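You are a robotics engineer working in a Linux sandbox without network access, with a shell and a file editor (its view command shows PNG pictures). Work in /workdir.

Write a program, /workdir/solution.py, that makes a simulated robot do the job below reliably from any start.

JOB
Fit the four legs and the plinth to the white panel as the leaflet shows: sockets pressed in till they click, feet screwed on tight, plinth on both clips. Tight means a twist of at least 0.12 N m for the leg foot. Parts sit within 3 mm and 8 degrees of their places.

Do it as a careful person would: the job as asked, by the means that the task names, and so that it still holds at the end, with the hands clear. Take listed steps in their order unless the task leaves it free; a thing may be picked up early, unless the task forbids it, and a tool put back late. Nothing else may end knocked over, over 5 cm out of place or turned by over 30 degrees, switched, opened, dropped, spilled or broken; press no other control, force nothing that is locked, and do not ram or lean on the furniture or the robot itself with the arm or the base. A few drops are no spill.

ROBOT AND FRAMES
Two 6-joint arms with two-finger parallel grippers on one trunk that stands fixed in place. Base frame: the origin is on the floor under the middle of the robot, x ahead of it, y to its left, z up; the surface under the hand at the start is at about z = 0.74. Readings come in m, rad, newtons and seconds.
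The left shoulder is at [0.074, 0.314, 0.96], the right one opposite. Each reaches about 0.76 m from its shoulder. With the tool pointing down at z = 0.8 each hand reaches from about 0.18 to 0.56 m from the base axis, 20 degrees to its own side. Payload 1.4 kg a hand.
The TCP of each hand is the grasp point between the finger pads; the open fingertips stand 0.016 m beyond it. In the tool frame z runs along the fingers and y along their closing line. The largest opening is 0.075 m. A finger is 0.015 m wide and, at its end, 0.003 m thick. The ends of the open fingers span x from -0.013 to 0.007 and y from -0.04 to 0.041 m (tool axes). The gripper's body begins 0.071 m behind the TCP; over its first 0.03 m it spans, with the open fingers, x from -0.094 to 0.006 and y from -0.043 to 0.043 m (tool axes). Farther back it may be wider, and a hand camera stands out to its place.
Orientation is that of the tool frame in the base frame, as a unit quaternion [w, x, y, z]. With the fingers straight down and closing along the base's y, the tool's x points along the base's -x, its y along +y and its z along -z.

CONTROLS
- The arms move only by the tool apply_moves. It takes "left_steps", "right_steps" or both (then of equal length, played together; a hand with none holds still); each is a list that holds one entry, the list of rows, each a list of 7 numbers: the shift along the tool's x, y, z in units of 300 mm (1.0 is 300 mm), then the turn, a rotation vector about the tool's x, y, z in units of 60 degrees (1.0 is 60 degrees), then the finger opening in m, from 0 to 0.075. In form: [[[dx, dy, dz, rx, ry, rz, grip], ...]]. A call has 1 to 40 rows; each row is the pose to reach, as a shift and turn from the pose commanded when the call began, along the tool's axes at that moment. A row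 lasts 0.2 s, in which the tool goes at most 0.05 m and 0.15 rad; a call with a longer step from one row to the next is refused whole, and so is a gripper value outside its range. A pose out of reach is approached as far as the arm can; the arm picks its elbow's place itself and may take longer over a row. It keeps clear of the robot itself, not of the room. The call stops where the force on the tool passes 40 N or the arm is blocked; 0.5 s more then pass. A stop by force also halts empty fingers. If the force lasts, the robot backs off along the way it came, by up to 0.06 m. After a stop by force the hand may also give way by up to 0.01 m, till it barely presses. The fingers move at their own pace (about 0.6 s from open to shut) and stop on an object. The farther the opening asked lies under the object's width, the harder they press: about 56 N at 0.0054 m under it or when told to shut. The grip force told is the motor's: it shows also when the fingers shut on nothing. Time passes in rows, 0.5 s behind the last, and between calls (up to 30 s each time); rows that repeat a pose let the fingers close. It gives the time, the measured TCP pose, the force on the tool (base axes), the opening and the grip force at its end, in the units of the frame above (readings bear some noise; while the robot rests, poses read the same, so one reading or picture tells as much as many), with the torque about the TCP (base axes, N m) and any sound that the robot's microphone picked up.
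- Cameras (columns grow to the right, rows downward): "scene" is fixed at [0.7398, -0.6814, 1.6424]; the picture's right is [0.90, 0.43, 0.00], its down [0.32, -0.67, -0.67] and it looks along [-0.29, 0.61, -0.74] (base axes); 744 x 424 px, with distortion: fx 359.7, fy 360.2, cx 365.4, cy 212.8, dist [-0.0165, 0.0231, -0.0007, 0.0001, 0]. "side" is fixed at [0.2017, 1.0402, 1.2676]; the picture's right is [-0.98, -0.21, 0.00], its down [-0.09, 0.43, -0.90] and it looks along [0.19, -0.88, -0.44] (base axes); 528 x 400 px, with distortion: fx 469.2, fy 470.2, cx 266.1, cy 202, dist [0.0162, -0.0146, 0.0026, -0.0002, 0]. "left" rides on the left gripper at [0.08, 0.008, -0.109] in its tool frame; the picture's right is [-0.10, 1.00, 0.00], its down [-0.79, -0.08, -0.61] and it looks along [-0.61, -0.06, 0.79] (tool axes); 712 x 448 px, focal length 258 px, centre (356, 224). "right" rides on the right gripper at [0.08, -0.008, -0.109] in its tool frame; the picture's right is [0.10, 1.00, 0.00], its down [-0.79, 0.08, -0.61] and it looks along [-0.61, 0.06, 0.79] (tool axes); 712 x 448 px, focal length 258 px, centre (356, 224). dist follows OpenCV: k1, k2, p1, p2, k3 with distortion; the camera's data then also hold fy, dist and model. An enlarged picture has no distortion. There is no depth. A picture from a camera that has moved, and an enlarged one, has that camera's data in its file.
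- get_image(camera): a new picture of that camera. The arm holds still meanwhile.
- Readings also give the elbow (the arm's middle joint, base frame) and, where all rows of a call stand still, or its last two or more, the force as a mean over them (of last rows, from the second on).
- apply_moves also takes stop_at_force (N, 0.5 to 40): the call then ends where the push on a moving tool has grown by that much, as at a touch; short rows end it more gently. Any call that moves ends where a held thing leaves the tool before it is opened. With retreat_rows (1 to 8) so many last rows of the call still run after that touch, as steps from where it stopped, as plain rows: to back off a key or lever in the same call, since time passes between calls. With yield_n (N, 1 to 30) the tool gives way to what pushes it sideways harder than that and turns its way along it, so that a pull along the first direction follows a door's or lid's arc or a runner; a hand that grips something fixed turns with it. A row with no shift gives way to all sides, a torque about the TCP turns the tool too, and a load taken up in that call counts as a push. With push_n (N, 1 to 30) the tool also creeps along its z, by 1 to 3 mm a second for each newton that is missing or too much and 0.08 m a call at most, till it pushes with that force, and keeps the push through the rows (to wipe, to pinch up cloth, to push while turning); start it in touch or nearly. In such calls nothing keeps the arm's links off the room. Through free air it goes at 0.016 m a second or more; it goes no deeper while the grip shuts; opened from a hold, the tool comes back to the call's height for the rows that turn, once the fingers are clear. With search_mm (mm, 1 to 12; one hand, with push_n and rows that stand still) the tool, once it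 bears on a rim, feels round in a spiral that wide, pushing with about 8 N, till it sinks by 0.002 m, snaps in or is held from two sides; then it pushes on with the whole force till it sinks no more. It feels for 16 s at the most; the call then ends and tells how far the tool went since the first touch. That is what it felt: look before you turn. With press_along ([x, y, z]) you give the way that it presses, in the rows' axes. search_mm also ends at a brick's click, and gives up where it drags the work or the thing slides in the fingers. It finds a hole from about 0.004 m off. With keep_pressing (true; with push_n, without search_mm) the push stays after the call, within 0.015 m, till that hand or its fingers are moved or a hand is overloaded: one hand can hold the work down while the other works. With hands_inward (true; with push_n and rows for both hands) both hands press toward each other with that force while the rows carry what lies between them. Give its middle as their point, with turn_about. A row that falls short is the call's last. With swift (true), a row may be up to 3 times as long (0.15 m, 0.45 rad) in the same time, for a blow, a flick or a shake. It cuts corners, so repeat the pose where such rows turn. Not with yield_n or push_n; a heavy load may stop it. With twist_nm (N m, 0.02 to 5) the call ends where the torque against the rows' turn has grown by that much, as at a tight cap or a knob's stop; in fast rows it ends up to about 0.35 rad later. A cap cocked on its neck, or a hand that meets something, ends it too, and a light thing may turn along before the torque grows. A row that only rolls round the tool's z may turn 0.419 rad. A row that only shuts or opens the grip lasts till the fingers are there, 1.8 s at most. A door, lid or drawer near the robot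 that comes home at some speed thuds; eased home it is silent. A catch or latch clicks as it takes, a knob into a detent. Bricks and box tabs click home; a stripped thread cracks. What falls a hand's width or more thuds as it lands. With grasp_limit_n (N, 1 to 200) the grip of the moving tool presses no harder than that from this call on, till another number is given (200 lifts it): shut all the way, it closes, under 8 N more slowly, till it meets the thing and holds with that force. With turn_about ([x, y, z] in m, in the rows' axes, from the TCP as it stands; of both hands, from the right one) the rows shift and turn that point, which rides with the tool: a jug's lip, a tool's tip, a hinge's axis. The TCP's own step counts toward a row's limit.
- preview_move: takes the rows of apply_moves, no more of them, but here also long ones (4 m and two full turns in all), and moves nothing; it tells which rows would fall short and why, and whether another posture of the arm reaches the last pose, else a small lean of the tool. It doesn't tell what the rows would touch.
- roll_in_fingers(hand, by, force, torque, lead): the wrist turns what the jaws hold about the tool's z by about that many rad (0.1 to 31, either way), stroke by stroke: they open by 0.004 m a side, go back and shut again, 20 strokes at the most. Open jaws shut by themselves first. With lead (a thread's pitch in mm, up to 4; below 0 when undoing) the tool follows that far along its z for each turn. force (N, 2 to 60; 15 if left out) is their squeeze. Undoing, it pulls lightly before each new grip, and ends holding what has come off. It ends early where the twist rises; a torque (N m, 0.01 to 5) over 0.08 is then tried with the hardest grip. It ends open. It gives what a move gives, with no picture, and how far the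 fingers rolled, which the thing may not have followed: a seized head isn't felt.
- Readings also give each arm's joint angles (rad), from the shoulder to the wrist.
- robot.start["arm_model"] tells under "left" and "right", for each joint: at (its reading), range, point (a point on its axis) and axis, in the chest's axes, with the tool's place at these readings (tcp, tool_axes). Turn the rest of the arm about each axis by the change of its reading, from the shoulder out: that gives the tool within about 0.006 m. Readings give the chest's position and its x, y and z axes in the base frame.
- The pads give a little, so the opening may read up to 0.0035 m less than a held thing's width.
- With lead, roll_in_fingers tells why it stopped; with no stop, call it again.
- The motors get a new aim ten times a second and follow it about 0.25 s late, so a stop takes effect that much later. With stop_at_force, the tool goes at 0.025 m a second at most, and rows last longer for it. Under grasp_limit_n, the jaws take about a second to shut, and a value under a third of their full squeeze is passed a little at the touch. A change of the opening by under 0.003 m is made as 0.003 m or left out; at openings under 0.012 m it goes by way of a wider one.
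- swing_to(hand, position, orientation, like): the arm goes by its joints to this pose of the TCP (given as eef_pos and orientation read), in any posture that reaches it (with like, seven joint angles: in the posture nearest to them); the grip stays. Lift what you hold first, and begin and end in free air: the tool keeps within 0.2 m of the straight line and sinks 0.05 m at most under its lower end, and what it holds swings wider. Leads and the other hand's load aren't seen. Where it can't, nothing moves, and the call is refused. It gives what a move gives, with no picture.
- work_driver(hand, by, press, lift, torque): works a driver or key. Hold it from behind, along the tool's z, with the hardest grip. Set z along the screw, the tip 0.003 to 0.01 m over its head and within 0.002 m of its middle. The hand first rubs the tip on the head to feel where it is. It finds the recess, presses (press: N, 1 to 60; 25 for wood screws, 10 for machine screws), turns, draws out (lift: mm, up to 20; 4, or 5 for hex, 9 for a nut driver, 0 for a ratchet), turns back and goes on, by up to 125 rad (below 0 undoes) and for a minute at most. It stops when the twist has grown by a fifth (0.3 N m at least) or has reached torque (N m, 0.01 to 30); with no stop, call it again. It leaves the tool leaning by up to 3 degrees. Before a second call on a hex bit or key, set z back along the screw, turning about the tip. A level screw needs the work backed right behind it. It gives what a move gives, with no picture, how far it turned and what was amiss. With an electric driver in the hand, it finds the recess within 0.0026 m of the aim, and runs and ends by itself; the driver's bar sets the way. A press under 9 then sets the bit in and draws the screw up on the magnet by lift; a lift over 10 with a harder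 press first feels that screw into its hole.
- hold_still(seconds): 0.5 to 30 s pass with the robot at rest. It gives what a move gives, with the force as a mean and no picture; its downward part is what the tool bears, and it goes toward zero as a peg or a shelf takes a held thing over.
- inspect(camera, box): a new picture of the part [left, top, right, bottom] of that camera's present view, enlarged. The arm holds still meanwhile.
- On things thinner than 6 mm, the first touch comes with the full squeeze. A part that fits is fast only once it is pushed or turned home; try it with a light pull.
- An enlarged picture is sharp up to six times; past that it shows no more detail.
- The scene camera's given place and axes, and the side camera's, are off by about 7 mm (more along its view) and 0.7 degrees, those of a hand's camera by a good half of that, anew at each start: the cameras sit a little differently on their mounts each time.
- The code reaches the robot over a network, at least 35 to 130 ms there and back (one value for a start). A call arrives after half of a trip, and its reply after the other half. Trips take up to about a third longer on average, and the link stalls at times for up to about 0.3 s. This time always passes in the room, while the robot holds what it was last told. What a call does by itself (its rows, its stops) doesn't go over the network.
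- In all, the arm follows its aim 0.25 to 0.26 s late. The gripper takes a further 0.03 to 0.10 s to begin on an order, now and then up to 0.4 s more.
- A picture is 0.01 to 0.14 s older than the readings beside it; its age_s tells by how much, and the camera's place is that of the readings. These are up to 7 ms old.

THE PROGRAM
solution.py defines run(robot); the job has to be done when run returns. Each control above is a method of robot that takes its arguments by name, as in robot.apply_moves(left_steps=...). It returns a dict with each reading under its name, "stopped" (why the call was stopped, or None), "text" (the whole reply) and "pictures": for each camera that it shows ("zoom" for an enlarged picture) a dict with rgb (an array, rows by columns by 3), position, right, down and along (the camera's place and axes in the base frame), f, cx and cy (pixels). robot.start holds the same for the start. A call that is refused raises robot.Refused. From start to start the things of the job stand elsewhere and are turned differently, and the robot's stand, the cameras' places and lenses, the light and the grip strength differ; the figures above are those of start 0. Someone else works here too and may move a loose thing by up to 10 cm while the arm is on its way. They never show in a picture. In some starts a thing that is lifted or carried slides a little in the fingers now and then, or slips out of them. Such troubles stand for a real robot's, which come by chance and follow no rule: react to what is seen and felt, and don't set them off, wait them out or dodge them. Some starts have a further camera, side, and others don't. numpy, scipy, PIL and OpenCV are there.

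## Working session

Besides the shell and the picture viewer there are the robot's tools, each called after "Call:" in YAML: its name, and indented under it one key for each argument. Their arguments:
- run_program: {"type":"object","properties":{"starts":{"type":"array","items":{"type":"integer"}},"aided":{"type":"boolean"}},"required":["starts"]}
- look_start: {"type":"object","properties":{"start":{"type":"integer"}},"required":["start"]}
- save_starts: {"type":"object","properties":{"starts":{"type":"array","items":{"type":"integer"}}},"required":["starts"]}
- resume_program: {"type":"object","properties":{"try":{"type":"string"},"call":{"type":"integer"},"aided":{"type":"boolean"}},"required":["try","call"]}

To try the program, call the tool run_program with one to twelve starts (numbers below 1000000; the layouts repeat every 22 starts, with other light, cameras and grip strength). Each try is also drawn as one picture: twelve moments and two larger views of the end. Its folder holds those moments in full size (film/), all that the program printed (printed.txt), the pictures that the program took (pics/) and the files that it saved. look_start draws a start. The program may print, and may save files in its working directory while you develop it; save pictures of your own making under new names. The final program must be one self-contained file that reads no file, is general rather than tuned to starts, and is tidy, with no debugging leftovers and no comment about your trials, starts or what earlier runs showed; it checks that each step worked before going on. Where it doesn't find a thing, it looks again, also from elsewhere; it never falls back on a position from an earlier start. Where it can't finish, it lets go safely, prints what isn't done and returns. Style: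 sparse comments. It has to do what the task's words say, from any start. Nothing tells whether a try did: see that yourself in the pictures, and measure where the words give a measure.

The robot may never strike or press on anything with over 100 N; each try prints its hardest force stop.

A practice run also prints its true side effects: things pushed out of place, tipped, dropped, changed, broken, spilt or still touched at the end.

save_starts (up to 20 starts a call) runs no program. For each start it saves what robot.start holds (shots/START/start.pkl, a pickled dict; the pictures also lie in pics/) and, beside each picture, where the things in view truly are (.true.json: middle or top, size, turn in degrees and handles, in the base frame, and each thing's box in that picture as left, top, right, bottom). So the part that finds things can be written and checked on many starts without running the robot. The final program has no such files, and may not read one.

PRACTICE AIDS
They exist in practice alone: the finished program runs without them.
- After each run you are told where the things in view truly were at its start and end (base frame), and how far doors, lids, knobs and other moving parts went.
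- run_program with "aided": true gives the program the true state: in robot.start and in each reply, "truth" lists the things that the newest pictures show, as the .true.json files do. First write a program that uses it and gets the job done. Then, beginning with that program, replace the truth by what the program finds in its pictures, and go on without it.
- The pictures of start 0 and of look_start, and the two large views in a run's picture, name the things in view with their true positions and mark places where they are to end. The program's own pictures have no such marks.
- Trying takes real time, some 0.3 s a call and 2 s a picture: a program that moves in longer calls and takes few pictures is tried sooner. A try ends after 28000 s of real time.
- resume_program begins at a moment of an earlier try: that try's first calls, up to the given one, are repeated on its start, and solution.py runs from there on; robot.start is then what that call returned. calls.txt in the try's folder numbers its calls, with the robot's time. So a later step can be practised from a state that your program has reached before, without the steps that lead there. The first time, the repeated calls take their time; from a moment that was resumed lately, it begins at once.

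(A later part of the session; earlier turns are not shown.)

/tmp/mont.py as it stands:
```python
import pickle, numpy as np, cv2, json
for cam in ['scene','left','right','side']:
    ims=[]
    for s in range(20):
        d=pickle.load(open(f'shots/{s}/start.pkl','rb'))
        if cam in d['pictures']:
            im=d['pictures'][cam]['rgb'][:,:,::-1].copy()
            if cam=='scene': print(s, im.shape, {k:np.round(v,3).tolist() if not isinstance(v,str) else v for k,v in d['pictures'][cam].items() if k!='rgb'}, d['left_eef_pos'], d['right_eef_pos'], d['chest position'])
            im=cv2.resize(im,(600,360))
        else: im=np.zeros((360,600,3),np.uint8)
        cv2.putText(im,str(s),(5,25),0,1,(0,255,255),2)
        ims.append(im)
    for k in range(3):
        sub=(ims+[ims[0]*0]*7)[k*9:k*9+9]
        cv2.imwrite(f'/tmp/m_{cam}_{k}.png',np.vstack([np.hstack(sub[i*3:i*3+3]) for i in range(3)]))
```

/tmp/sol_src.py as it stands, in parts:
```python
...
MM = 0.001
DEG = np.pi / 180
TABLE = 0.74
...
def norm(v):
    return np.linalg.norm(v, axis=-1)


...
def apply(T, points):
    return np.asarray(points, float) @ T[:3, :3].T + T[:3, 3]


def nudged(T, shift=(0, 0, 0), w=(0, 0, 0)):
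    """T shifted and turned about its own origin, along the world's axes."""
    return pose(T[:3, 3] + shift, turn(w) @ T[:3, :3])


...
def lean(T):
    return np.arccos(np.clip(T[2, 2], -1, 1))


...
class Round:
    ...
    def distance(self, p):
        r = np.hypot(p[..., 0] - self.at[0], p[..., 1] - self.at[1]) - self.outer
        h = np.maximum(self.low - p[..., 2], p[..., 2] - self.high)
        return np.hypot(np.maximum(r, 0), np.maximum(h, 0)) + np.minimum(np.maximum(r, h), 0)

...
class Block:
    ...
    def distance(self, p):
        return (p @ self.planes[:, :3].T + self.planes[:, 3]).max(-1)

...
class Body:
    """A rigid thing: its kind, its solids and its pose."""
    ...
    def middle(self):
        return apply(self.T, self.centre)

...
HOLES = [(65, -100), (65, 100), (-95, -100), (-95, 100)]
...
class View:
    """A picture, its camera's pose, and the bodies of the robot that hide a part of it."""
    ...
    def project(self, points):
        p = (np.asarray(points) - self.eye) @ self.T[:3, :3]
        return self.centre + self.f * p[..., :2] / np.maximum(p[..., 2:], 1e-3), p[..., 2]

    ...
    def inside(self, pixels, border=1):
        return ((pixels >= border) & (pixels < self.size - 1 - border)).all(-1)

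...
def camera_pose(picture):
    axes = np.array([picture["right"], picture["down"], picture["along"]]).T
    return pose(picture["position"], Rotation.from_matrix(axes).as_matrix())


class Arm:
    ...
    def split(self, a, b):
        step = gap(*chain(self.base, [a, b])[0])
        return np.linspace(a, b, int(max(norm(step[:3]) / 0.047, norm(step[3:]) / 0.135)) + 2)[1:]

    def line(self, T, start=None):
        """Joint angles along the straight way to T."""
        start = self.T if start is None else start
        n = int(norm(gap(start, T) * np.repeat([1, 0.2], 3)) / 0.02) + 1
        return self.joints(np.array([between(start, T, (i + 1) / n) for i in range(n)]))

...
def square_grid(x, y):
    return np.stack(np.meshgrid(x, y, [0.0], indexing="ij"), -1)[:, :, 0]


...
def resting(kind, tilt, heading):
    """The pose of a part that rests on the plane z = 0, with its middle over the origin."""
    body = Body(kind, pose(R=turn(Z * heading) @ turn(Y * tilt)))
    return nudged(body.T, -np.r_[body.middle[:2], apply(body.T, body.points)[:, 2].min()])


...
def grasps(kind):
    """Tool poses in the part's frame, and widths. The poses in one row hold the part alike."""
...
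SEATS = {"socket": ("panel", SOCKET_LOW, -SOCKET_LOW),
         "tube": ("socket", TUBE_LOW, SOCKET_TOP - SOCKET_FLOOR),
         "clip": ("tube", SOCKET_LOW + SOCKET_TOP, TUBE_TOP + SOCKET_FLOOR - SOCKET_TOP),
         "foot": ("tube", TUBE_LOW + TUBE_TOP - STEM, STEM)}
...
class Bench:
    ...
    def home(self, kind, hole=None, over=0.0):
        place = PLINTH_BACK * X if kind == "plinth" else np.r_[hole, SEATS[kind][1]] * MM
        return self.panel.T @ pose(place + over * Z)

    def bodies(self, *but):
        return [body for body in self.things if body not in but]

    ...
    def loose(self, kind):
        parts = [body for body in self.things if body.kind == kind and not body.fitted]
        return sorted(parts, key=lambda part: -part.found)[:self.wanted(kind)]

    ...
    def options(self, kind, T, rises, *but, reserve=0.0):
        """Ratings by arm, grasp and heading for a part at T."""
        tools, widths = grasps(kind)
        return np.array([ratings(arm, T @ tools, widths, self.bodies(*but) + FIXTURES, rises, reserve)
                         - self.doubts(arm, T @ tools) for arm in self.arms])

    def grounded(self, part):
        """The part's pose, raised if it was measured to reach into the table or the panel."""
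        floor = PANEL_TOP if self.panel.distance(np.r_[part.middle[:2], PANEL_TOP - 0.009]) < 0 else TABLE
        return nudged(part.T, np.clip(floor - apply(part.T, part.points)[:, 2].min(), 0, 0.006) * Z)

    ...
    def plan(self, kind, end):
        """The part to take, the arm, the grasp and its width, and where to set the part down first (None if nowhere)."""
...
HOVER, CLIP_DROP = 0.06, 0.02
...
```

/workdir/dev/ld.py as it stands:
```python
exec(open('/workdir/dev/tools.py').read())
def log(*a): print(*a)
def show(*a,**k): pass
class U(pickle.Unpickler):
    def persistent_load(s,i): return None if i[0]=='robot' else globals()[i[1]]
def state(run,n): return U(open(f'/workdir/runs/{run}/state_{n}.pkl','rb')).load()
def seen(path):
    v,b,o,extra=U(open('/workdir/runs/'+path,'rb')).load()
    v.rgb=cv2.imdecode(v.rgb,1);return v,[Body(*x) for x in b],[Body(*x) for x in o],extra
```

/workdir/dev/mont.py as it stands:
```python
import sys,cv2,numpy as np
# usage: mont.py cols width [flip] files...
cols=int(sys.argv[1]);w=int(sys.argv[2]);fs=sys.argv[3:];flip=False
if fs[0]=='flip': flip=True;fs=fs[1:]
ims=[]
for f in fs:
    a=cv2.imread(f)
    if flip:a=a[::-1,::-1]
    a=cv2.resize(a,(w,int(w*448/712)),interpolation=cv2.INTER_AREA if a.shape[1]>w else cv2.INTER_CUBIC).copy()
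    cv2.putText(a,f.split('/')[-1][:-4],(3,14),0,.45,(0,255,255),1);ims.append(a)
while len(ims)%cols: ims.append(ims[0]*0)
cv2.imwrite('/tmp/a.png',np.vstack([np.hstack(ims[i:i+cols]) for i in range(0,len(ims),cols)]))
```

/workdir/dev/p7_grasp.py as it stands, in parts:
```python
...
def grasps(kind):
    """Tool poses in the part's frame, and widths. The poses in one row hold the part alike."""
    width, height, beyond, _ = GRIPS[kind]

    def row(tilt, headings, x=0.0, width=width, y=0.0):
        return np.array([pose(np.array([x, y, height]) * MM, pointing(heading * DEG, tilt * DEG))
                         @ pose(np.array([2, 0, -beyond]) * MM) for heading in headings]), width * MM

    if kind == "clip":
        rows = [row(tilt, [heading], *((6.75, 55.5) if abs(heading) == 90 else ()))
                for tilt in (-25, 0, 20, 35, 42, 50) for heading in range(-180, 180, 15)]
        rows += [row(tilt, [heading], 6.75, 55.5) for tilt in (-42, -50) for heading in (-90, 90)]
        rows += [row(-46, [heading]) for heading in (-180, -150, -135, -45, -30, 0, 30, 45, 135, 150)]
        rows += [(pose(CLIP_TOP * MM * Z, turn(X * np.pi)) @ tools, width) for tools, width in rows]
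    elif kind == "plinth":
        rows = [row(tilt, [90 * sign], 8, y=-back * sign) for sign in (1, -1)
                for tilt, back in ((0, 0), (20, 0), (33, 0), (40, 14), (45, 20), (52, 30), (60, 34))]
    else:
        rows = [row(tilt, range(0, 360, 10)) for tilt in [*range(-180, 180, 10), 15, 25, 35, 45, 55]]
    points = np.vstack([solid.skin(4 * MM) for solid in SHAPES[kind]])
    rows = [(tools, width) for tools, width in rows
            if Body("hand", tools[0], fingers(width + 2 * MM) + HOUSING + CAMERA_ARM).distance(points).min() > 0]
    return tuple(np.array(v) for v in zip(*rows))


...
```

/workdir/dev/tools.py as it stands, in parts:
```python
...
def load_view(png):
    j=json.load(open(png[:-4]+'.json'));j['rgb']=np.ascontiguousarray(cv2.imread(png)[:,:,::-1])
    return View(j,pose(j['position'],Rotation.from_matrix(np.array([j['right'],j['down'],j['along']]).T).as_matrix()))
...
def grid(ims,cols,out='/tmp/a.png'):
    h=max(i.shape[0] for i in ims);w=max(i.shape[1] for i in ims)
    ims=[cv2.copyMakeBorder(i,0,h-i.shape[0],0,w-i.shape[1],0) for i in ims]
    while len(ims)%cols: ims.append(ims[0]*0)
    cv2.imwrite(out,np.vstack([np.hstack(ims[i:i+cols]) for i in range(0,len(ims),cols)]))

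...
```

```bash
cd /workdir; dev/L 051_start3 | cut -c1-260 | tail -50; ls runs/051_start3 | grep -v pkl; python3 dev/mont.py 3 600 runs/051_start3/v*_end.jpg
```

```text
== checkpoint 134 stock
[(array([ 0.643 , -0.0205,  0.7576]), array([-0.0635,  0.9975, -0.0324]))]
== checkpoint 134 looked
plan socket value 3.92 left [0.2931 0.5738 0.76  ] lean 1 tilt 10 None
relook socket 0.75 159 [-1.5  0.3  2.6 10.7 -7.9 -0.3]
  [v003]
grasp miss [ 0.1 -1.5 -0.9 -3.7  0.5 -3.4] open 0.075
  width 0.0418 0.043000000000000003
hold 0.76/147 0.76/149 [ 0.5  1.3  1.2  2.7  0.8 -1.1]
  [v004]
hold 0.79/163 0.79/164 [ 0.7 -0.3  0.1 -1.8 -4.  -0.2]
  [v005]
seat panel 1.00 201 [0.7 1.9 0.  1.  0.4 3.3]
  [v006]
seat panel 0.99 151 [ 0.1  0.7  0.   1.7  0.6 -0.2]
  [v007]
  poke [-1.9 -0.6 -0.3]
  drag [-1.4 -0.2 -0.6] [ 6.7 -2.1  8.3]
  drag [-0.8 -0.1 -1.2] [-1.6 -1.3  6.2]
  drag [-0.6 -0.1 -1.1] [ 4.4 -0.8  6.5]
  drag [ 3.2  0.6 -3.6] [ 1.7 -0.8  5.5]
  press 4 [ 1.5 -1.3  5.8] [-9.   1.7  3.7]
  press 9 [ 1.6 -0.9  3.4] [ 1.7 -1.6 10.7]
  press 14 [0.6 0.1 0.8] [-5.9  0.7 14.7]
  #156 t247 apply_moves  heard: snap
  press 18 [ 1.1 -0.4 -3.4] [ 0.9  0.5 19.2]
relook socket 0.64 136 [-1.  -1.8  0.1 -2.  -4.2  0. ]
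  [v008]
Traceback (most recent call last):
  File "solution.py", line 2371, in run
    try: run2(Logged(robot))
         ~~~~^^^^^^^^^^^^^^^
  File "solution.py", line 2424, in run2
    B.fit_tube(HOLES[1])
    ~~~~~~~~~~^^^^^^^^^^
  File "solution.py", line 1880, in fit_tube
    arm, home = self.begin("tube", hole)
                ~~~~~~~~~~^^^^^^^^^^^^^^
  File "solution.py", line 1834, in begin
    return self.insert(kind, hole, span)
           ~~~~~~~~~~~^^^^^^^^^^^^^^^^^^
  File "solution.py", line 1805, in insert
    arm = self.fetch(kind, ndimage.minimum_filter1d(end, 2 * span + 1, mode="wrap").max(2))
  File "solution.py", line 1700, in fetch
    part, arm, tool, width, stop = self.plan(kind, end)
                                   ~~~~~~~~~^^^^^^^^^^^
  File "solution.py", line 1598, in plan
    raise Trouble(f"no {kind} can be brought to its place")
<run_path>.Trouble: no tube can be brought to its place

calls.txt
film
film.png
log.txt
pics
printed.txt
solution.py
v001_relook.jpg
v002_hold.jpg
v003_relook.jpg
v004_hold.jpg
v005_hold.jpg
v006_seat.jpg
v007_seat.jpg
v008_relook.jpg[ WARN:0@0.007] global loadsave.cpp:275 findDecoder imread_('runs/051_start3/v*_end.jpg'): can't open/read file: check file path/integrity
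Traceback (most recent call last):
  File "/workdir/dev/mont.py", line 9, in <module>
    a=cv2.resize(a,(w,int(w*448/712)),interpolation=cv2.INTER_AREA if a.shape[1]>w else cv2.INTER_CUBIC).copy()
                                                                      ^^^^^^^
AttributeError: 'NoneType' object has no attribute 'shape'
```

View /tmp/a.png

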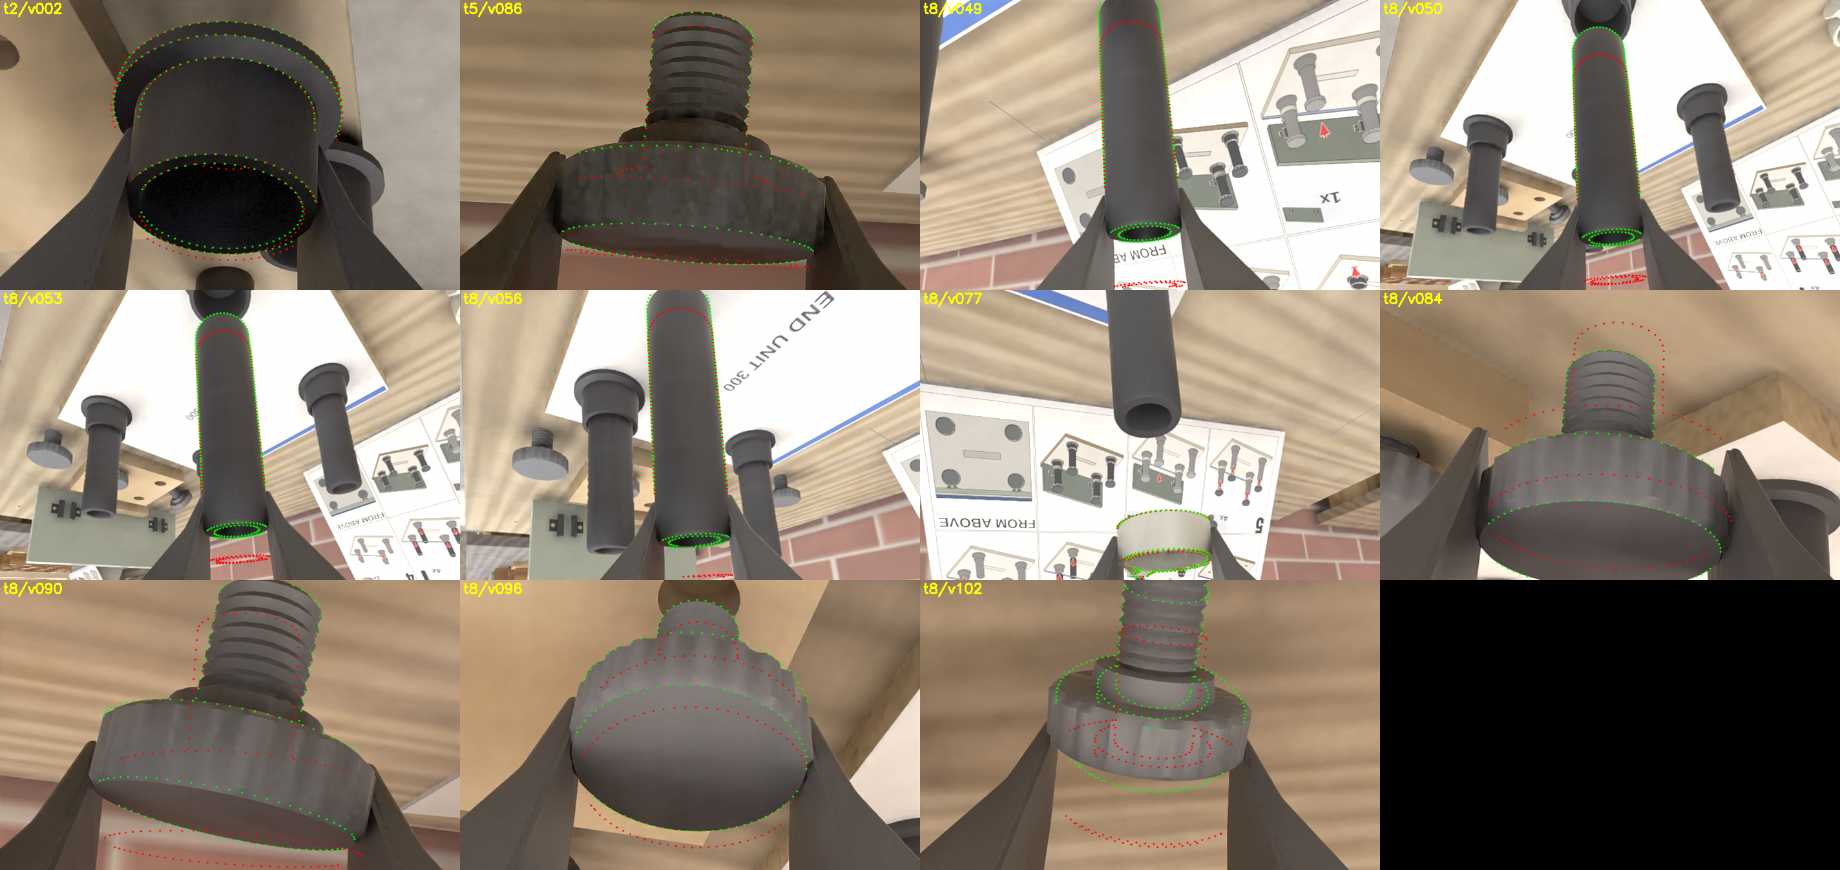

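```bash
cd /workdir; grep -l "left the tool" runs/*/log.txt; for r in runs/045_*; do echo $r; grep -n -B6 -A3 -E '!!!!!|left the tool' $r/log.txt | grep -v -E 'trim|seated' | cut -c1-200 | head -60; done | head -120
```

```text
runs/045_start11
22-  poke [ 0.1  0.6 -0.9]
23-  drag [ 1.1  3.4 -5.1] [ 6.4 -4.4  5. ]
24-  press 4 [-0.8 -0.   3.4] [-6.6  5.4  4.5]
25-  press 9 [-1.9  0.3  1.3] [-7.2  5.7 10.2]
26-  press 14 [-3.1  1.3 -1.7] [ 4.1 -1.7 15.9]
27-  #103 t138 apply_moves  heard: snap | stops so far: 1 | stopped in row 3 (left hand): the arm was blocked; the commanded pose is now the measured one
28:!!!!! the arm can't press there
29-  #104 t139 swing_to {'hand': 'left'} stops so far: 1
30-  #105 t140 apply_moves  stops so far: 1
31-  #106 t142 apply_moves  stops so far: 1
--
81-  press 18 [-5.   0.8 -4.7] [ 5.4  2.2 18.6]
82-  #164 t236 apply_moves  stops so far: 1
83-  press 22 [-5.7 -0.1 -6.5] [-3.9 -2.6 23.2]
84-  #165 t237 apply_moves  stops so far: 1
85-  press 26 [-6.8  0.5 -8.4] [ 6.   2.3 27.6]
86-  #166 t238 apply_moves  stops so far: 2 | stopped in row 3 (right hand): the arm was blocked; the commanded pose is now the measured one
87:!!!!! the arm can't press there
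88-  #167 t239 apply_moves  stops so far: 2
89-  #168 t240 swing_to {'hand': 'right'} stops so far: 2
90-  #169 t241 apply_moves  stops so far: 2
--
139-  press 18 [-3.  -0.4 -8.1] [ 1.3  3.3 19.1]
140-  #226 t331 apply_moves  stops so far: 2
141-  press 22 [ -5.2  -0.6 -10.8] [-2.1 -0.9 24.1]
142-  #227 t332 apply_moves  stops so far: 2
143-  press 26 [ -5.4  -0.9 -12.6] [ 5.9  6.6 29.1]
144-  #228 t333 apply_moves  stops so far: 3 | stopped in row 3 (right hand): the arm was blocked; the commanded pose is now the measured one
145:!!!!! the arm can't press there
146-  #229 t334 apply_moves  stops so far: 3
147-  #230 t335 swing_to {'hand': 'right'} stops so far: 3
148-  #231 t336 apply_moves  stops so far: 3
--
198-  press 18 [-3.9 -0.5 -8.1] [ 6.6  3.4 19.4]
199-  #289 t432 apply_moves  stops so far: 3
200-  press 22 [-4.4 -1.5 -9.9] [ 2.9  2.1 23.6]
201-  #290 t433 apply_moves  stops so far: 3
202-  press 26 [ -6.5  -1.9 -14. ] [-2.3 -1.5 27.1]
203-  #291 t435 apply_moves  stops so far: 4 | stopped in row 3 (right hand): the arm was blocked; the commanded pose is now the measured one
204:!!!!! the arm can't press there
205-  #292 t436 apply_moves  stops so far: 4
206-  #293 t436 swing_to {'hand': 'right'} stops so far: 4
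207-  #294 t438 apply_moves  stops so far: 4
--
255-  press 14 [-2.3  1.  -5.6] [ 2.1  1.2 16.3]
256-  #351 t531 apply_moves  stops so far: 4
257-  press 18 [-3.7 -1.1 -8.4] [ 3.1  3.  19.4]
258-  #352 t532 apply_moves  stops so far: 4
259-  press 22 [ -5.1  -0.9 -10.3] [ 2.9  1.6 24. ]
260-  #353 t534 apply_moves  stops so far: 5 | stopped in row 3 (right hand): the arm was blocked; the commanded pose is now the measured one
261:!!!!! the arm can't press there
262-  #354 t535 apply_moves  stops so far: 5
263-  #355 t536 swing_to {'hand': 'right'} stops so far: 5
264-  #356 t537 apply_moves  stops so far: 5
--
314-  press 18 [ -2.1  -0.5 -10.1] [ 3.7  0.7 20.2]
315-  #414 t624 apply_moves  stops so far: 5
316-  press 22 [ -3.8  -2.6 -12.7] [ 2.6  1.9 24.4]
317-  #415 t625 apply_moves  stops so far: 5
318-  press 26 [ -5.8  -3.7 -17.1] [-0.2 -0.2 26.5]
runs/045_start2
422-== checkpoint 870 tighten
423-##### tighten (65, 100) t1468 t1477
424-tightening left 2.14 holder tilt 54 turner tilt 56
425-relook tube 0.66 42 [-2.2 -3.1  0.   0.5  0.5 -0. ]
426-grasp miss [-1.9  1.5 -4.7  9.   6.5 -0.9] width 0.0331 0.034
427-relook foot 0.74 23 [-4.7  2.7  1.2 -1.6 -5.4  0. ]
428:!!!!! the foot is not where it was
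429-panel 0.74 629 [ 1.8 -1.8 -0.6 -1.9  0.6  1.2]
430-stock [] [ 0.4458 -0.4335  0.8189]
431-== checkpoint 931 stock
432-##### tighten (65, 100) t1537 t1565
433-tightening left 2.10 holder tilt 54 turner tilt 72
434-relook tube 0.77 54 [-2.9 -1.4 -0.  -0.5 -6.2  0.1]
435-grasp miss [-2.1 -0.3 -2.5  3.6  6.8  2.9] width 0.0331 0.034
436-relook foot 0.45 24 [ 2.5 -3.1  0.9 -0.1  0.5  0. ]
437:!!!!! the foot is not where it was
438-panel 0.81 670 [ 0.4  0.1 -0.2 -1.2 -0.9  1.2]
439-stock [] [ 0.446  -0.4321  0.8189]
440-== checkpoint 992 stock
--
449-  twist 0.82 0.91 14 14.6 [0.9 2.  2.1]
450-  #1010 t1716 apply_moves {'grasp_limit_n': 200} 
451-== checkpoint 1019 tighten
452-##### tighten (-95, -100) t1732 t1724
453-tightening right 2.41 holder tilt 46 turner tilt 40
454-relook tube 0.35 29 [-2.9 -2.2 -0.1 -2.8  3.3 -0.1]
455:!!!!! the tube is not where it was
456-panel 0.81 702 [-0.1  0.5 -0.3 -2.8  0.  -0.3]
457-stock [] [ 0.4463 -0.432   0.8192]
458-== checkpoint 1067 stock
runs/045_start5
186-grasp miss [ 1.8 -0.2  1.5  2.1 -9.   1.3] width 0.0329 0.034
187-hold 0.92 156 [ 1.7  1.5  0.5 -2.3 -0.2 19.6]
188-hold 0.96 182 [  1.6   1.6   0.5  -6.8 -14.1  15.2]
189-hold 0.91 131 [-0.1  0.2 -1.8 -0.5  4.5  3.3]
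190-hold 0.90 130 [ 0.1  0.3 -2.9 -1.8 26.5  4.8]
191-seat socket 1.00 19 [ 0.4  0.2 -0.   0.   0.   0. ]
192:!!!!! the place for the tube is not to be seen
193-hold 0.97 167 [ 0.1 -0.1  1.7  0.3 -6.8 -1. ]
194-hold 0.98 189 [ -0.2  -0.1   1.7   1.1 -21.8  -2.2]
195-set down [-0.3616 -0.3253  0.7572]
--
312-clip off 1.19025096986012
313-== checkpoint 505 fit_clip
314-##### fit_foot (65, -100) t713 t654
315-plan foot value 3.18 right [ 0.3449 -0.3361  0.7614] lean 1 tilt 35 None
316-relook foot 0.69 103 [-1.6  1.2  2.9  7.2  5.2 -0.1]
317-grasp miss [-0.1  0.1 -1.6  2.7  9.7  4.5] width 0.0 0.051000000000000004
318:!!!!! the fingers missed the foot
319-panel 0.98 873 [ 0.2  0.5 -0.1  0.   1.3  1.7]
--
328-stock [('foot', 0.87, [0.686, -0.219, 0.761], 2), ('foot', 0.83, [0.325, -0.241, 0.762], 0), ('foot', 0.76, [0.53, -0.309, 0.768], 2), ('foot', 0.64, [0.374, -0.435, 0.757], 61)] [ 0.5797 -0.3923 
329-== checkpoint 560 stock
330-##### fit_foot (65, -100) t761 t787
331-plan foot value 3.06 right [ 0.6863 -0.2195  0.7607] lean 2 tilt 40 None
332-relook foot 0.62 93 [-0.9  2.   3.   1.3 28.8  0.6]
333-grasp miss [-3.6 -1.4 -6.7 -4.4 21.3  1.4] width 0.0 0.051000000000000004
334:!!!!! the fingers missed the foot
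```

```bash
cd /workdir/dev; cat tools.py | head -20; cat > t_lie.py <<'EOF'
exec(open('ld.py').read())
def log(*a): pass
import time
B=state('051_start3',134)[0]
tube=[p for p in B.loose('tube') if lean(p.T)>0.8][0]
B.loose=lambda kind:[tube]
hole=HOLES[1]
s=Body('socket',B.home('socket',hole));s.fitted=True;B.things.append(s);B.legs[hole]['socket']=s
slide=SEATS['tube'][2]*MM
end=B.options('tube',B.home('tube',hole),(slide/2,slide+0.01,slide+HOVER),reserve=0.3).max(2)
tools=grasps('tube')[0];tilt=np.arccos(-tools[:,0,2,2])/DEG*np.sign(np.round(tools[:,0,0,2],3)+1e-6)
print(np.round(tilt));print(end.round(1))
t=time.time();st=B.options('tube',B.grounded(tube),(0.035,),tube).max(2);print(st.round(1),time.time()-t)
rng=np.random.default_rng(0);n=0
while n<24:
    T=nudged(resting('tube',90*DEG,rng.uniform(0,6.3)),[rng.uniform(0.28,0.66),rng.uniform(-0.2,0.6),TABLE])
    tube.T=T;pts=apply(T,tube.points)
    if (B.panel.distance(pts*[1,1,0]+0.75*Z)<0).mean()>0.7: tube.T=T=nudged(T,0.018*Z);pts=apply(T,tube.points)
    if min(b.distance(pts).min() for b in B.bodies(tube))<-0.002: continue
    n+=1;st=B.options('tube',B.grounded(tube),(0.035,),tube).max(2)
    t=time.time()
    try: p=B.plan('tube',end);r='ok %s %s'%(p[1].side,None if p[4] is None else (p[4][:3,3].round(2),round(lean(p[4])/DEG)))
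    except Trouble: r='NONE'
    print(tube.middle.round(2),T[:2,2].round(1),'%.1f'%st.max(),r,'%.0fs'%(time.time()-t))
EOF
python3 t_lie.py
```

```text
import glob,json,pickle,sys,time
import numpy as np,cv2
src=''.join(open(f).read() for f in sorted(glob.glob('/workdir/dev/p[0-9]*.py')))
exec(compile(src,'sol','exec'))
open('/tmp/sol_src.py','w').write(src)
np.set_printoptions(precision=4,suppress=True,linewidth=170)
def load_view(png):
    j=json.load(open(png[:-4]+'.json'));j['rgb']=np.ascontiguousarray(cv2.imread(png)[:,:,::-1])
    return View(j,pose(j['position'],Rotation.from_matrix(np.array([j['right'],j['down'],j['along']]).T).as_matrix()))
def draw(view,bodies,others=(),scale=1,im=None,gain=1.0,col=(0,255,0)):
    if im is None: im=cv2.resize(np.clip(255*(view.rgb[:,:,::-1]/255.)**(1/gain),0,255).astype('uint8'),None,fx=scale,fy=scale,interpolation=cv2.INTER_CUBIC)
    for b in bodies:
        _,px,_,_=expected_edges(b,view,[o for o in list(bodies)+list(others) if o is not b],1.5*MM,False)
        for u in px: cv2.circle(im,tuple(np.round(((u+.5)*scale-.5)*16).astype(int)),10,col,-1,cv2.LINE_AA,4)
    return im
def grid(ims,cols,out='/tmp/a.png'):
    h=max(i.shape[0] for i in ims);w=max(i.shape[1] for i in ims)
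    ims=[cv2.copyMakeBorder(i,0,h-i.shape[0],0,w-i.shape[1],0) for i in ims]
    while len(ims)%cols: ims.append(ims[0]*0)
    cv2.imwrite(out,np.vstack([np.hstack(ims[i:i+cols]) for i in range(0,len(ims),cols)]))
[-120. -110. -100.  -90.  -80.  -70.  -60.  -50.  -40.  -30.  -20.  -10.    0.   10.   20.   30.   40.   50.   60.   70.   80.   90.  100.  110.  120.  130.  140.  150.
   15.   25.   35.   45.   55.]
[[-inf -inf -inf -inf -inf  0.9  1.5  1.8  2.1  2.2  2.2 -inf -inf -inf  3.1  2.9  2.7  2.6  2.4  2.2 -inf -inf -inf -inf -inf -inf -inf -inf  2.9  3.   2.8  2.6  2.5]
 [-inf -inf -inf -inf -inf -inf -inf -inf -inf -inf -inf -inf -inf -inf -inf -inf -inf -inf  2.4  2.2 -inf -inf -inf -inf -inf -inf -inf -inf -inf -inf -inf -inf -inf]]
[[-inf -inf -inf -inf -inf -inf -inf -inf -inf -inf -inf -inf -inf -inf -inf -inf -inf -inf -inf -inf -inf -inf -inf -inf -inf -inf -inf -inf -inf -inf -inf -inf -inf]
 [-inf -inf -inf -inf -inf -inf -inf -inf -inf -inf -inf -inf -inf -inf -inf -inf -inf -inf -inf -inf -inf -inf -inf -inf -inf -inf -inf -inf -inf -inf -inf -inf -inf]] 0.034101247787475586
[0.53 0.32 0.76] [0.7 0.7] -inf NONE 4s
[0.43 0.6  0.76] [-0.7 -0.7] -inf NONE 4s
[0.48 0.05 0.77] [-0.2 -1. ] 1.5 ok left (array([0.45, 0.13, 0.77]), 90) 4s
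[0.5  0.06 0.77] [-0.6  0.8] -inf NONE 4s
[0.41 0.11 0.77] [-0.8 -0.6] 2.0 ok left None 0s
[0.64 0.09 0.76] [0.3 1. ] -inf NONE 4s
[ 0.65 -0.19  0.76] [ 0.9 -0.4] -inf NONE 4s
[0.65 0.57 0.76] [ 0.7 -0.7] -inf NONE 4s
[0.65 0.51 0.76] [0.6 0.8] -inf NONE 4s
[ 0.46 -0.01  0.77] [ 0.5 -0.9] 2.8 ok right None 4s
[0.63 0.01 0.76] [ 0.3 -0.9] -inf NONE 4s
[0.45 0.54 0.76] [-1.  -0.3] -inf NONE 4s
[0.56 0.29 0.76] [1.  0.3] -inf NONE 4s
[0.47 0.54 0.76] [ 0.1 -1. ] -inf NONE 3s
[0.44 0.57 0.76] [-0.6  0.8] -inf NONE 3s
[ 0.38 -0.01  0.77] [-0.9 -0.4] 2.0 ok left None 0s
[0.49 0.03 0.77] [ 0.4 -0.9] -inf NONE 4s
[0.59 0.3  0.76] [-0.9  0.5] -inf NONE 4s
[0.42 0.24 0.77] [ 1.  -0.2] 3.0 NONE 4s
[ 0.6  -0.08  0.76] [-0.8 -0.6] -inf NONE 4s
[ 0.63 -0.17  0.76] [-0.8  0.5] -inf NONE 4s
[0.42 0.14 0.77] [0.9 0.4] -inf NONE 4s
[0.47 0.08 0.77] [ 0.7 -0.7] -inf NONE 4s
[0.59 0.33 0.76] [ 0.7 -0.7] -inf NONE 4s
```

```bash
cd /workdir/dev; python3 - <<'EOF'
s=open('p7_grasp.py').read()
s=s.replace("def row(tilt, headings, x=0.0, width=width, y=0.0):","def row(tilt, headings, x=0.0, width=width, y=0.0, height=height, beyond=beyond):")
s=s.replace("""        rows = [row(tilt, range(0, 360, 10)) for tilt in [*range(-180, 180, 10), 15, 25, 35, 45, 55]]
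""","""        rows = [row(tilt, range(0, 360, 10)) for tilt in [*range(-180, 180, 10), 15, 25, 35, 45, 55]]
    if kind == "tube":
        rows += [row(sign * tilt, range(0, 360, 10), height=height, beyond=8) for sign in (1, -1)
                 for height, tilts in ((108, range(40, 131, 10)), (63, range(60, 131, 15))) for tilt in tilts]
""")
open('p7_grasp.py','w').write(s)
EOF
python3 t_lie.py | tail -24
```

```text
[0.53 0.32 0.76] [0.7 0.7] 3.0 ok left (array([0.45, 0.13, 0.77]), 90) 7s
[0.43 0.6  0.76] [-0.7 -0.7] 3.1 ok left (array([0.45, 0.19, 0.77]), 90) 7s
[0.48 0.05 0.77] [-0.2 -1. ] 3.0 ok left (array([0.45, 0.13, 0.77]), 90) 8s
[0.5  0.06 0.77] [-0.6  0.8] 3.2 ok left None 0s
[0.41 0.11 0.77] [-0.8 -0.6] 3.3 ok left None 0s
[0.64 0.09 0.76] [0.3 1. ] -inf NONE 7s
[ 0.65 -0.19  0.76] [ 0.9 -0.4] 1.6 ok right (array([ 0.36, -0.02,  0.77]), 90) 7s
[0.65 0.57 0.76] [ 0.7 -0.7] -inf NONE 7s
[0.65 0.51 0.76] [0.6 0.8] -inf NONE 7s
[ 0.46 -0.01  0.77] [ 0.5 -0.9] 3.0 ok right None 0s
[0.63 0.01 0.76] [ 0.3 -0.9] -inf NONE 8s
[0.45 0.54 0.76] [-1.  -0.3] -inf NONE 7s
[0.56 0.29 0.76] [1.  0.3] 3.1 ok left (array([0.45, 0.07, 0.77]), 90) 7s
[0.47 0.54 0.76] [ 0.1 -1. ] 2.1 ok left (array([0.41, 0.08, 0.77]), 90) 7s
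[0.44 0.57 0.76] [-0.6  0.8] 3.2 ok left None 0s
[ 0.38 -0.01  0.77] [-0.9 -0.4] 3.4 ok left None 0s
[0.49 0.03 0.77] [ 0.4 -0.9] 3.0 ok right None 0s
[0.59 0.3  0.76] [-0.9  0.5] 3.1 ok left None 8s
[0.42 0.24 0.77] [ 1.  -0.2] 3.4 ok left (array([0.45, 0.07, 0.77]), 90) 8s
[ 0.6  -0.08  0.76] [-0.8 -0.6] -inf NONE 8s
[ 0.63 -0.17  0.76] [-0.8  0.5] -inf NONE 7s
[0.42 0.14 0.77] [0.9 0.4] 3.3 ok left (array([0.45, 0.07, 0.77]), 90) 7s
[0.47 0.08 0.77] [ 0.7 -0.7] 3.1 ok left (array([0.45, 0.13, 0.77]), 90) 8s
[0.59 0.33 0.76] [ 0.7 -0.7] 2.9 ok left (array([0.45, 0.07, 0.77]), 90) 8s
```

```bash
cd /workdir/dev; cat > /tmp/x.py <<'EOF'
exec(open('tools.py').read())
fs=sorted(glob.glob('/workdir/runs/051_start3/pics/*.png'))
out=[]
for f in fs:
    if 'scene' in f or 'side' in f: continue
    n=int(f.split('/')[-1][:3])
    if n<45 or n>85: continue
    try: v=load_view(f)
    except Exception as e: continue
    p=np.array([0.637,0.039,0.757]);px,d=v.project(p)
    if d>0.05 and v.inside(px,30):
        dy=(v.eye-p);dy/=norm(dy)
        out.append((abs(dy[1]),dy[1],f,px,v))
out.sort(key=lambda o:o[1])
ims=[]
for o in out[:4]+out[-4:]:
    u=o[3].astype(int);im=cv2.copyMakeBorder(o[4].rgb[:,:,::-1],60,60,60,60,0)[u[1]:u[1]+120,u[0]:u[0]+120]
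    im=cv2.resize(np.clip(255*(im/255.)**(1/1.8),0,255).astype('uint8'),None,fx=4,fy=4,interpolation=cv2.INTER_CUBIC)
    cv2.putText(im,'%s %.2f'%(o[2][-14:],o[1]),(5,20),0,0.6,(0,255,255),2);ims.append(im)
grid(ims,4);print(len(fs),len(out))
EOF
python3 /tmp/x.py
```

```text
69 14
```

View /tmp/a.png

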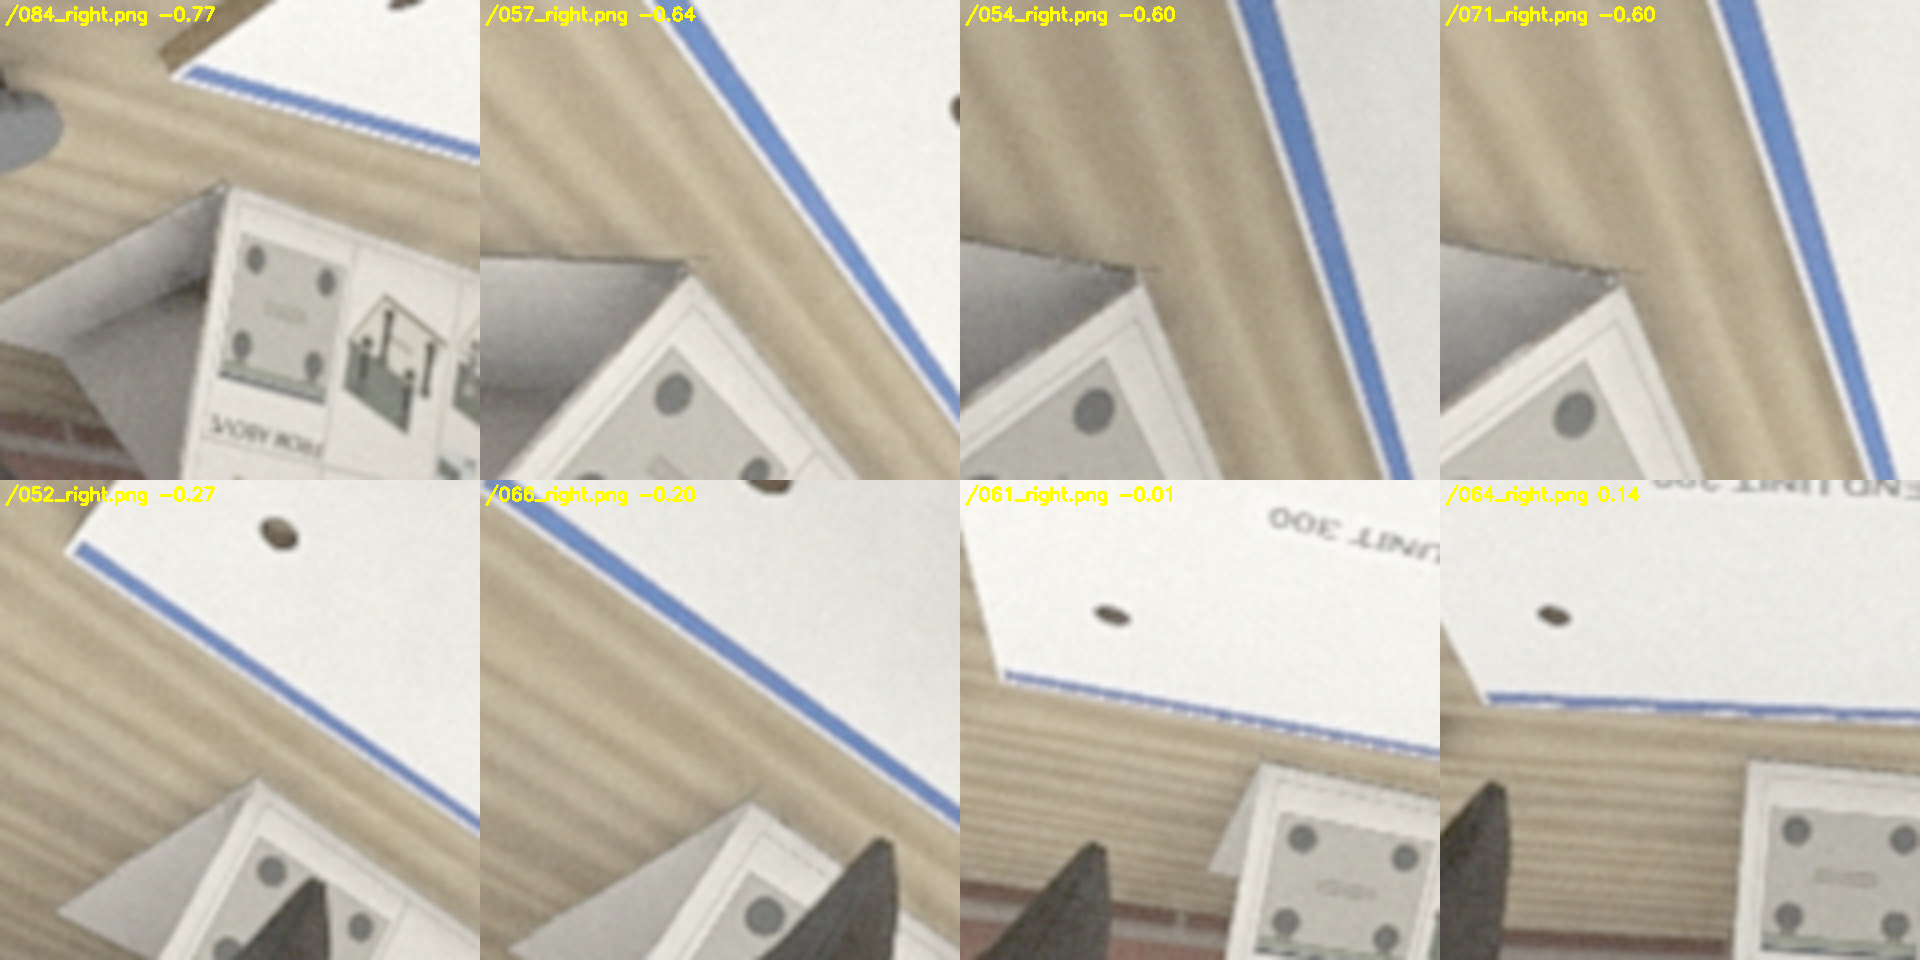

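```bash
cd /workdir/dev; sed -i 's/if n<45 or n>85: continue/if n<100: continue/' /tmp/x.py; python3 /tmp/x.py; grep -n -i leaflet /workdir/dev/*.py | head -5; python3 -c "
import json;print([ (t['name']) for t in json.load(open('/workdir/start0/pics/000_scene.true.json'))])" 2>&1 | tail -1 | cut -c1-600
```

```text
69 18
/workdir/dev/p5_room.py:7:            Body("leaflet", pose(), [Block([(x, y, z) for y in (-900, 900) for x, z in
/workdir/dev/p9_steps.py:22:    """The steps of the leaflet."""
/workdir/dev/p9_steps.py:526:        """The steps still to do, in the leaflet's order; one whose part has gone is open again."""
FileNotFoundError: [Errno 2] No such file or directory: '/workdir/start0/pics/000_scene.true.json'
```

View /tmp/a.png

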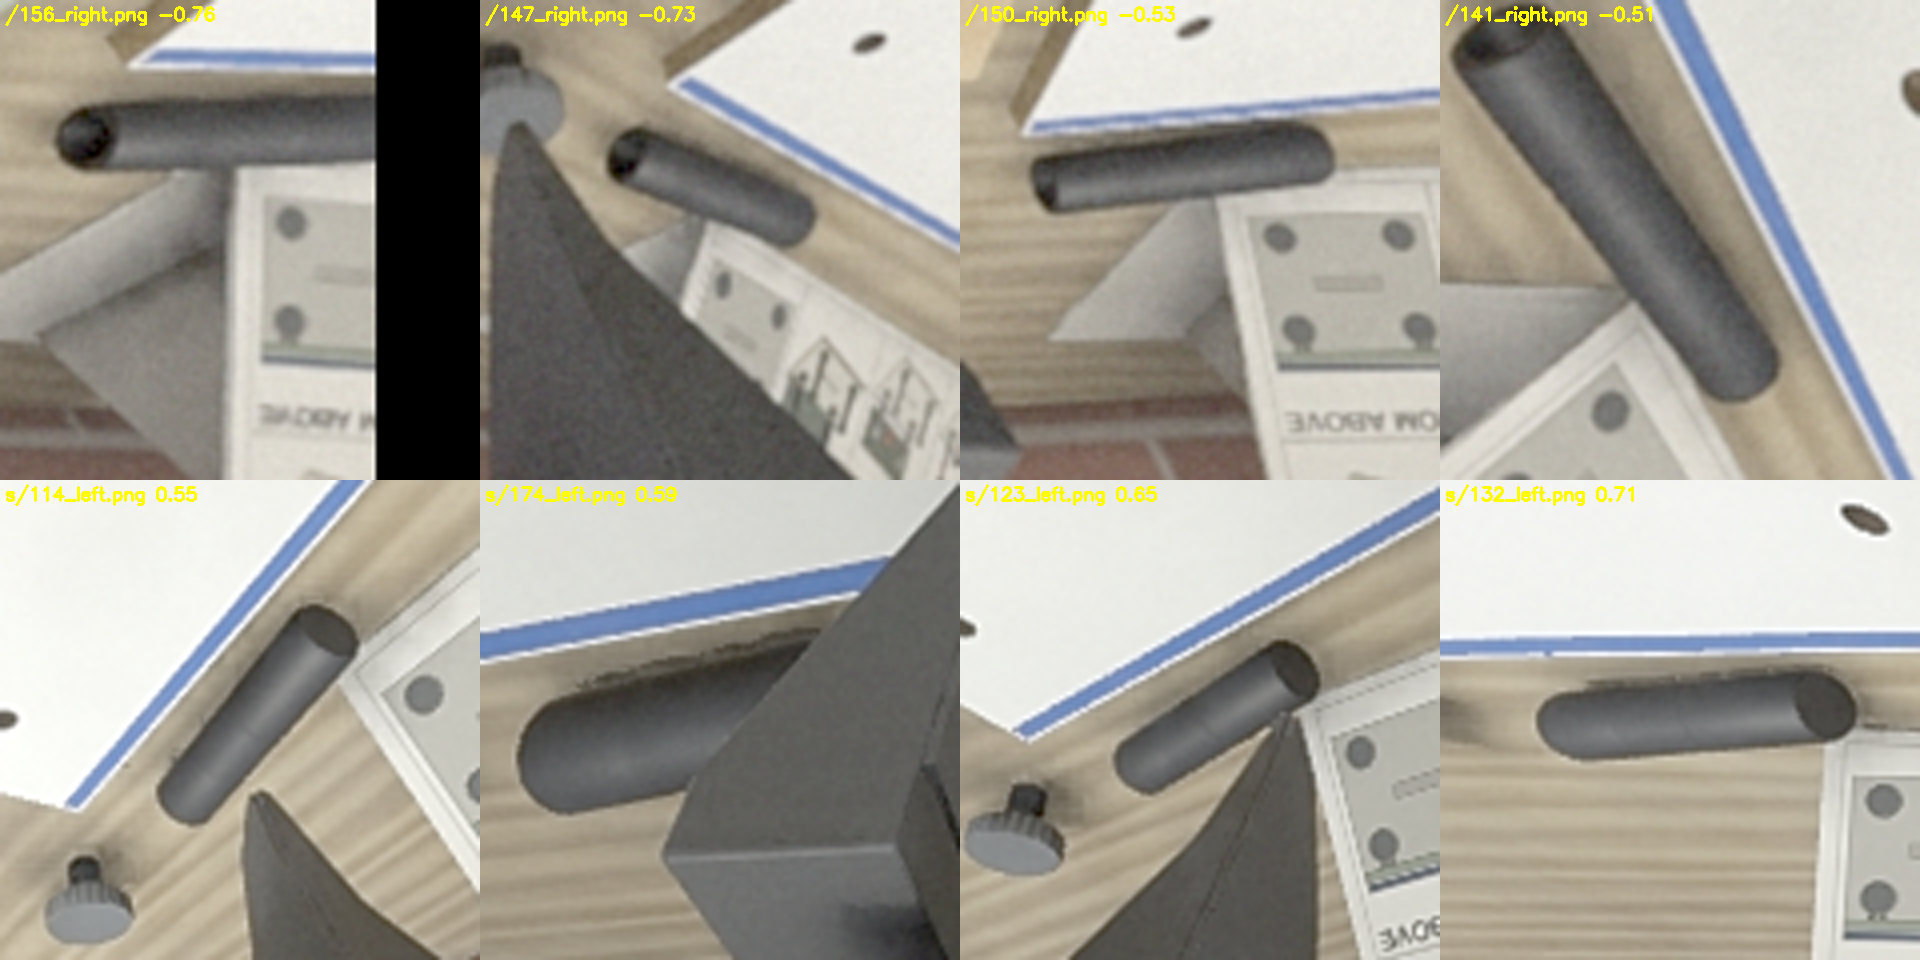

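```bash
cd /workdir/dev; ls ../shots | tr '\n' ' '; ls ../shots/3 ../shots/3/pics; cat > /tmp/x2.py <<'EOF'
exec(open('tools.py').read())
ims=[]
for s in range(20):
    f='/workdir/shots/%d/start.pkl'%s
    d=pickle.load(open(f,'rb'))['pictures']['scene']
    v=View(d,camera_pose(d))
    g=square_grid(np.arange(0.45,1.0,0.004),np.arange(-0.7,0.7,0.004))+Z*TABLE
    px=v.project(g)[0].astype(np.float32)
    im=cv2.remap(v.rgb[:,:,::-1].copy(),px,None,cv2.INTER_LINEAR)
    for x in (0.6,0.7,0.8): cv2.line(im,(0,int((x-0.45)/0.004)),(400,int((x-0.45)/0.004)),(0,0,255),1)
    cv2.line(im,(175,0),(175,200),(0,0,255),1)
    im=cv2.resize(im[::-1,::-1],None,fx=1.35,fy=1.35);cv2.putText(im,str(s),(3,15),0,0.6,(0,255,255),2);ims.append(im)
grid(ims,4)
EOF
python3 /tmp/x2.py
```

```text
0 1 10 11 12 13 14 15 16 17 18 19 2 3 4 5 6 7 8 9 ../shots/3:
pics
start.pkl

../shots/3/pics:
000_left.json
000_left.png
000_left.true.json
000_right.json
000_right.png
000_right.true.json
000_scene.json
000_scene.png
000_scene.true.json
000_side.json
000_side.png
000_side.true.json
```

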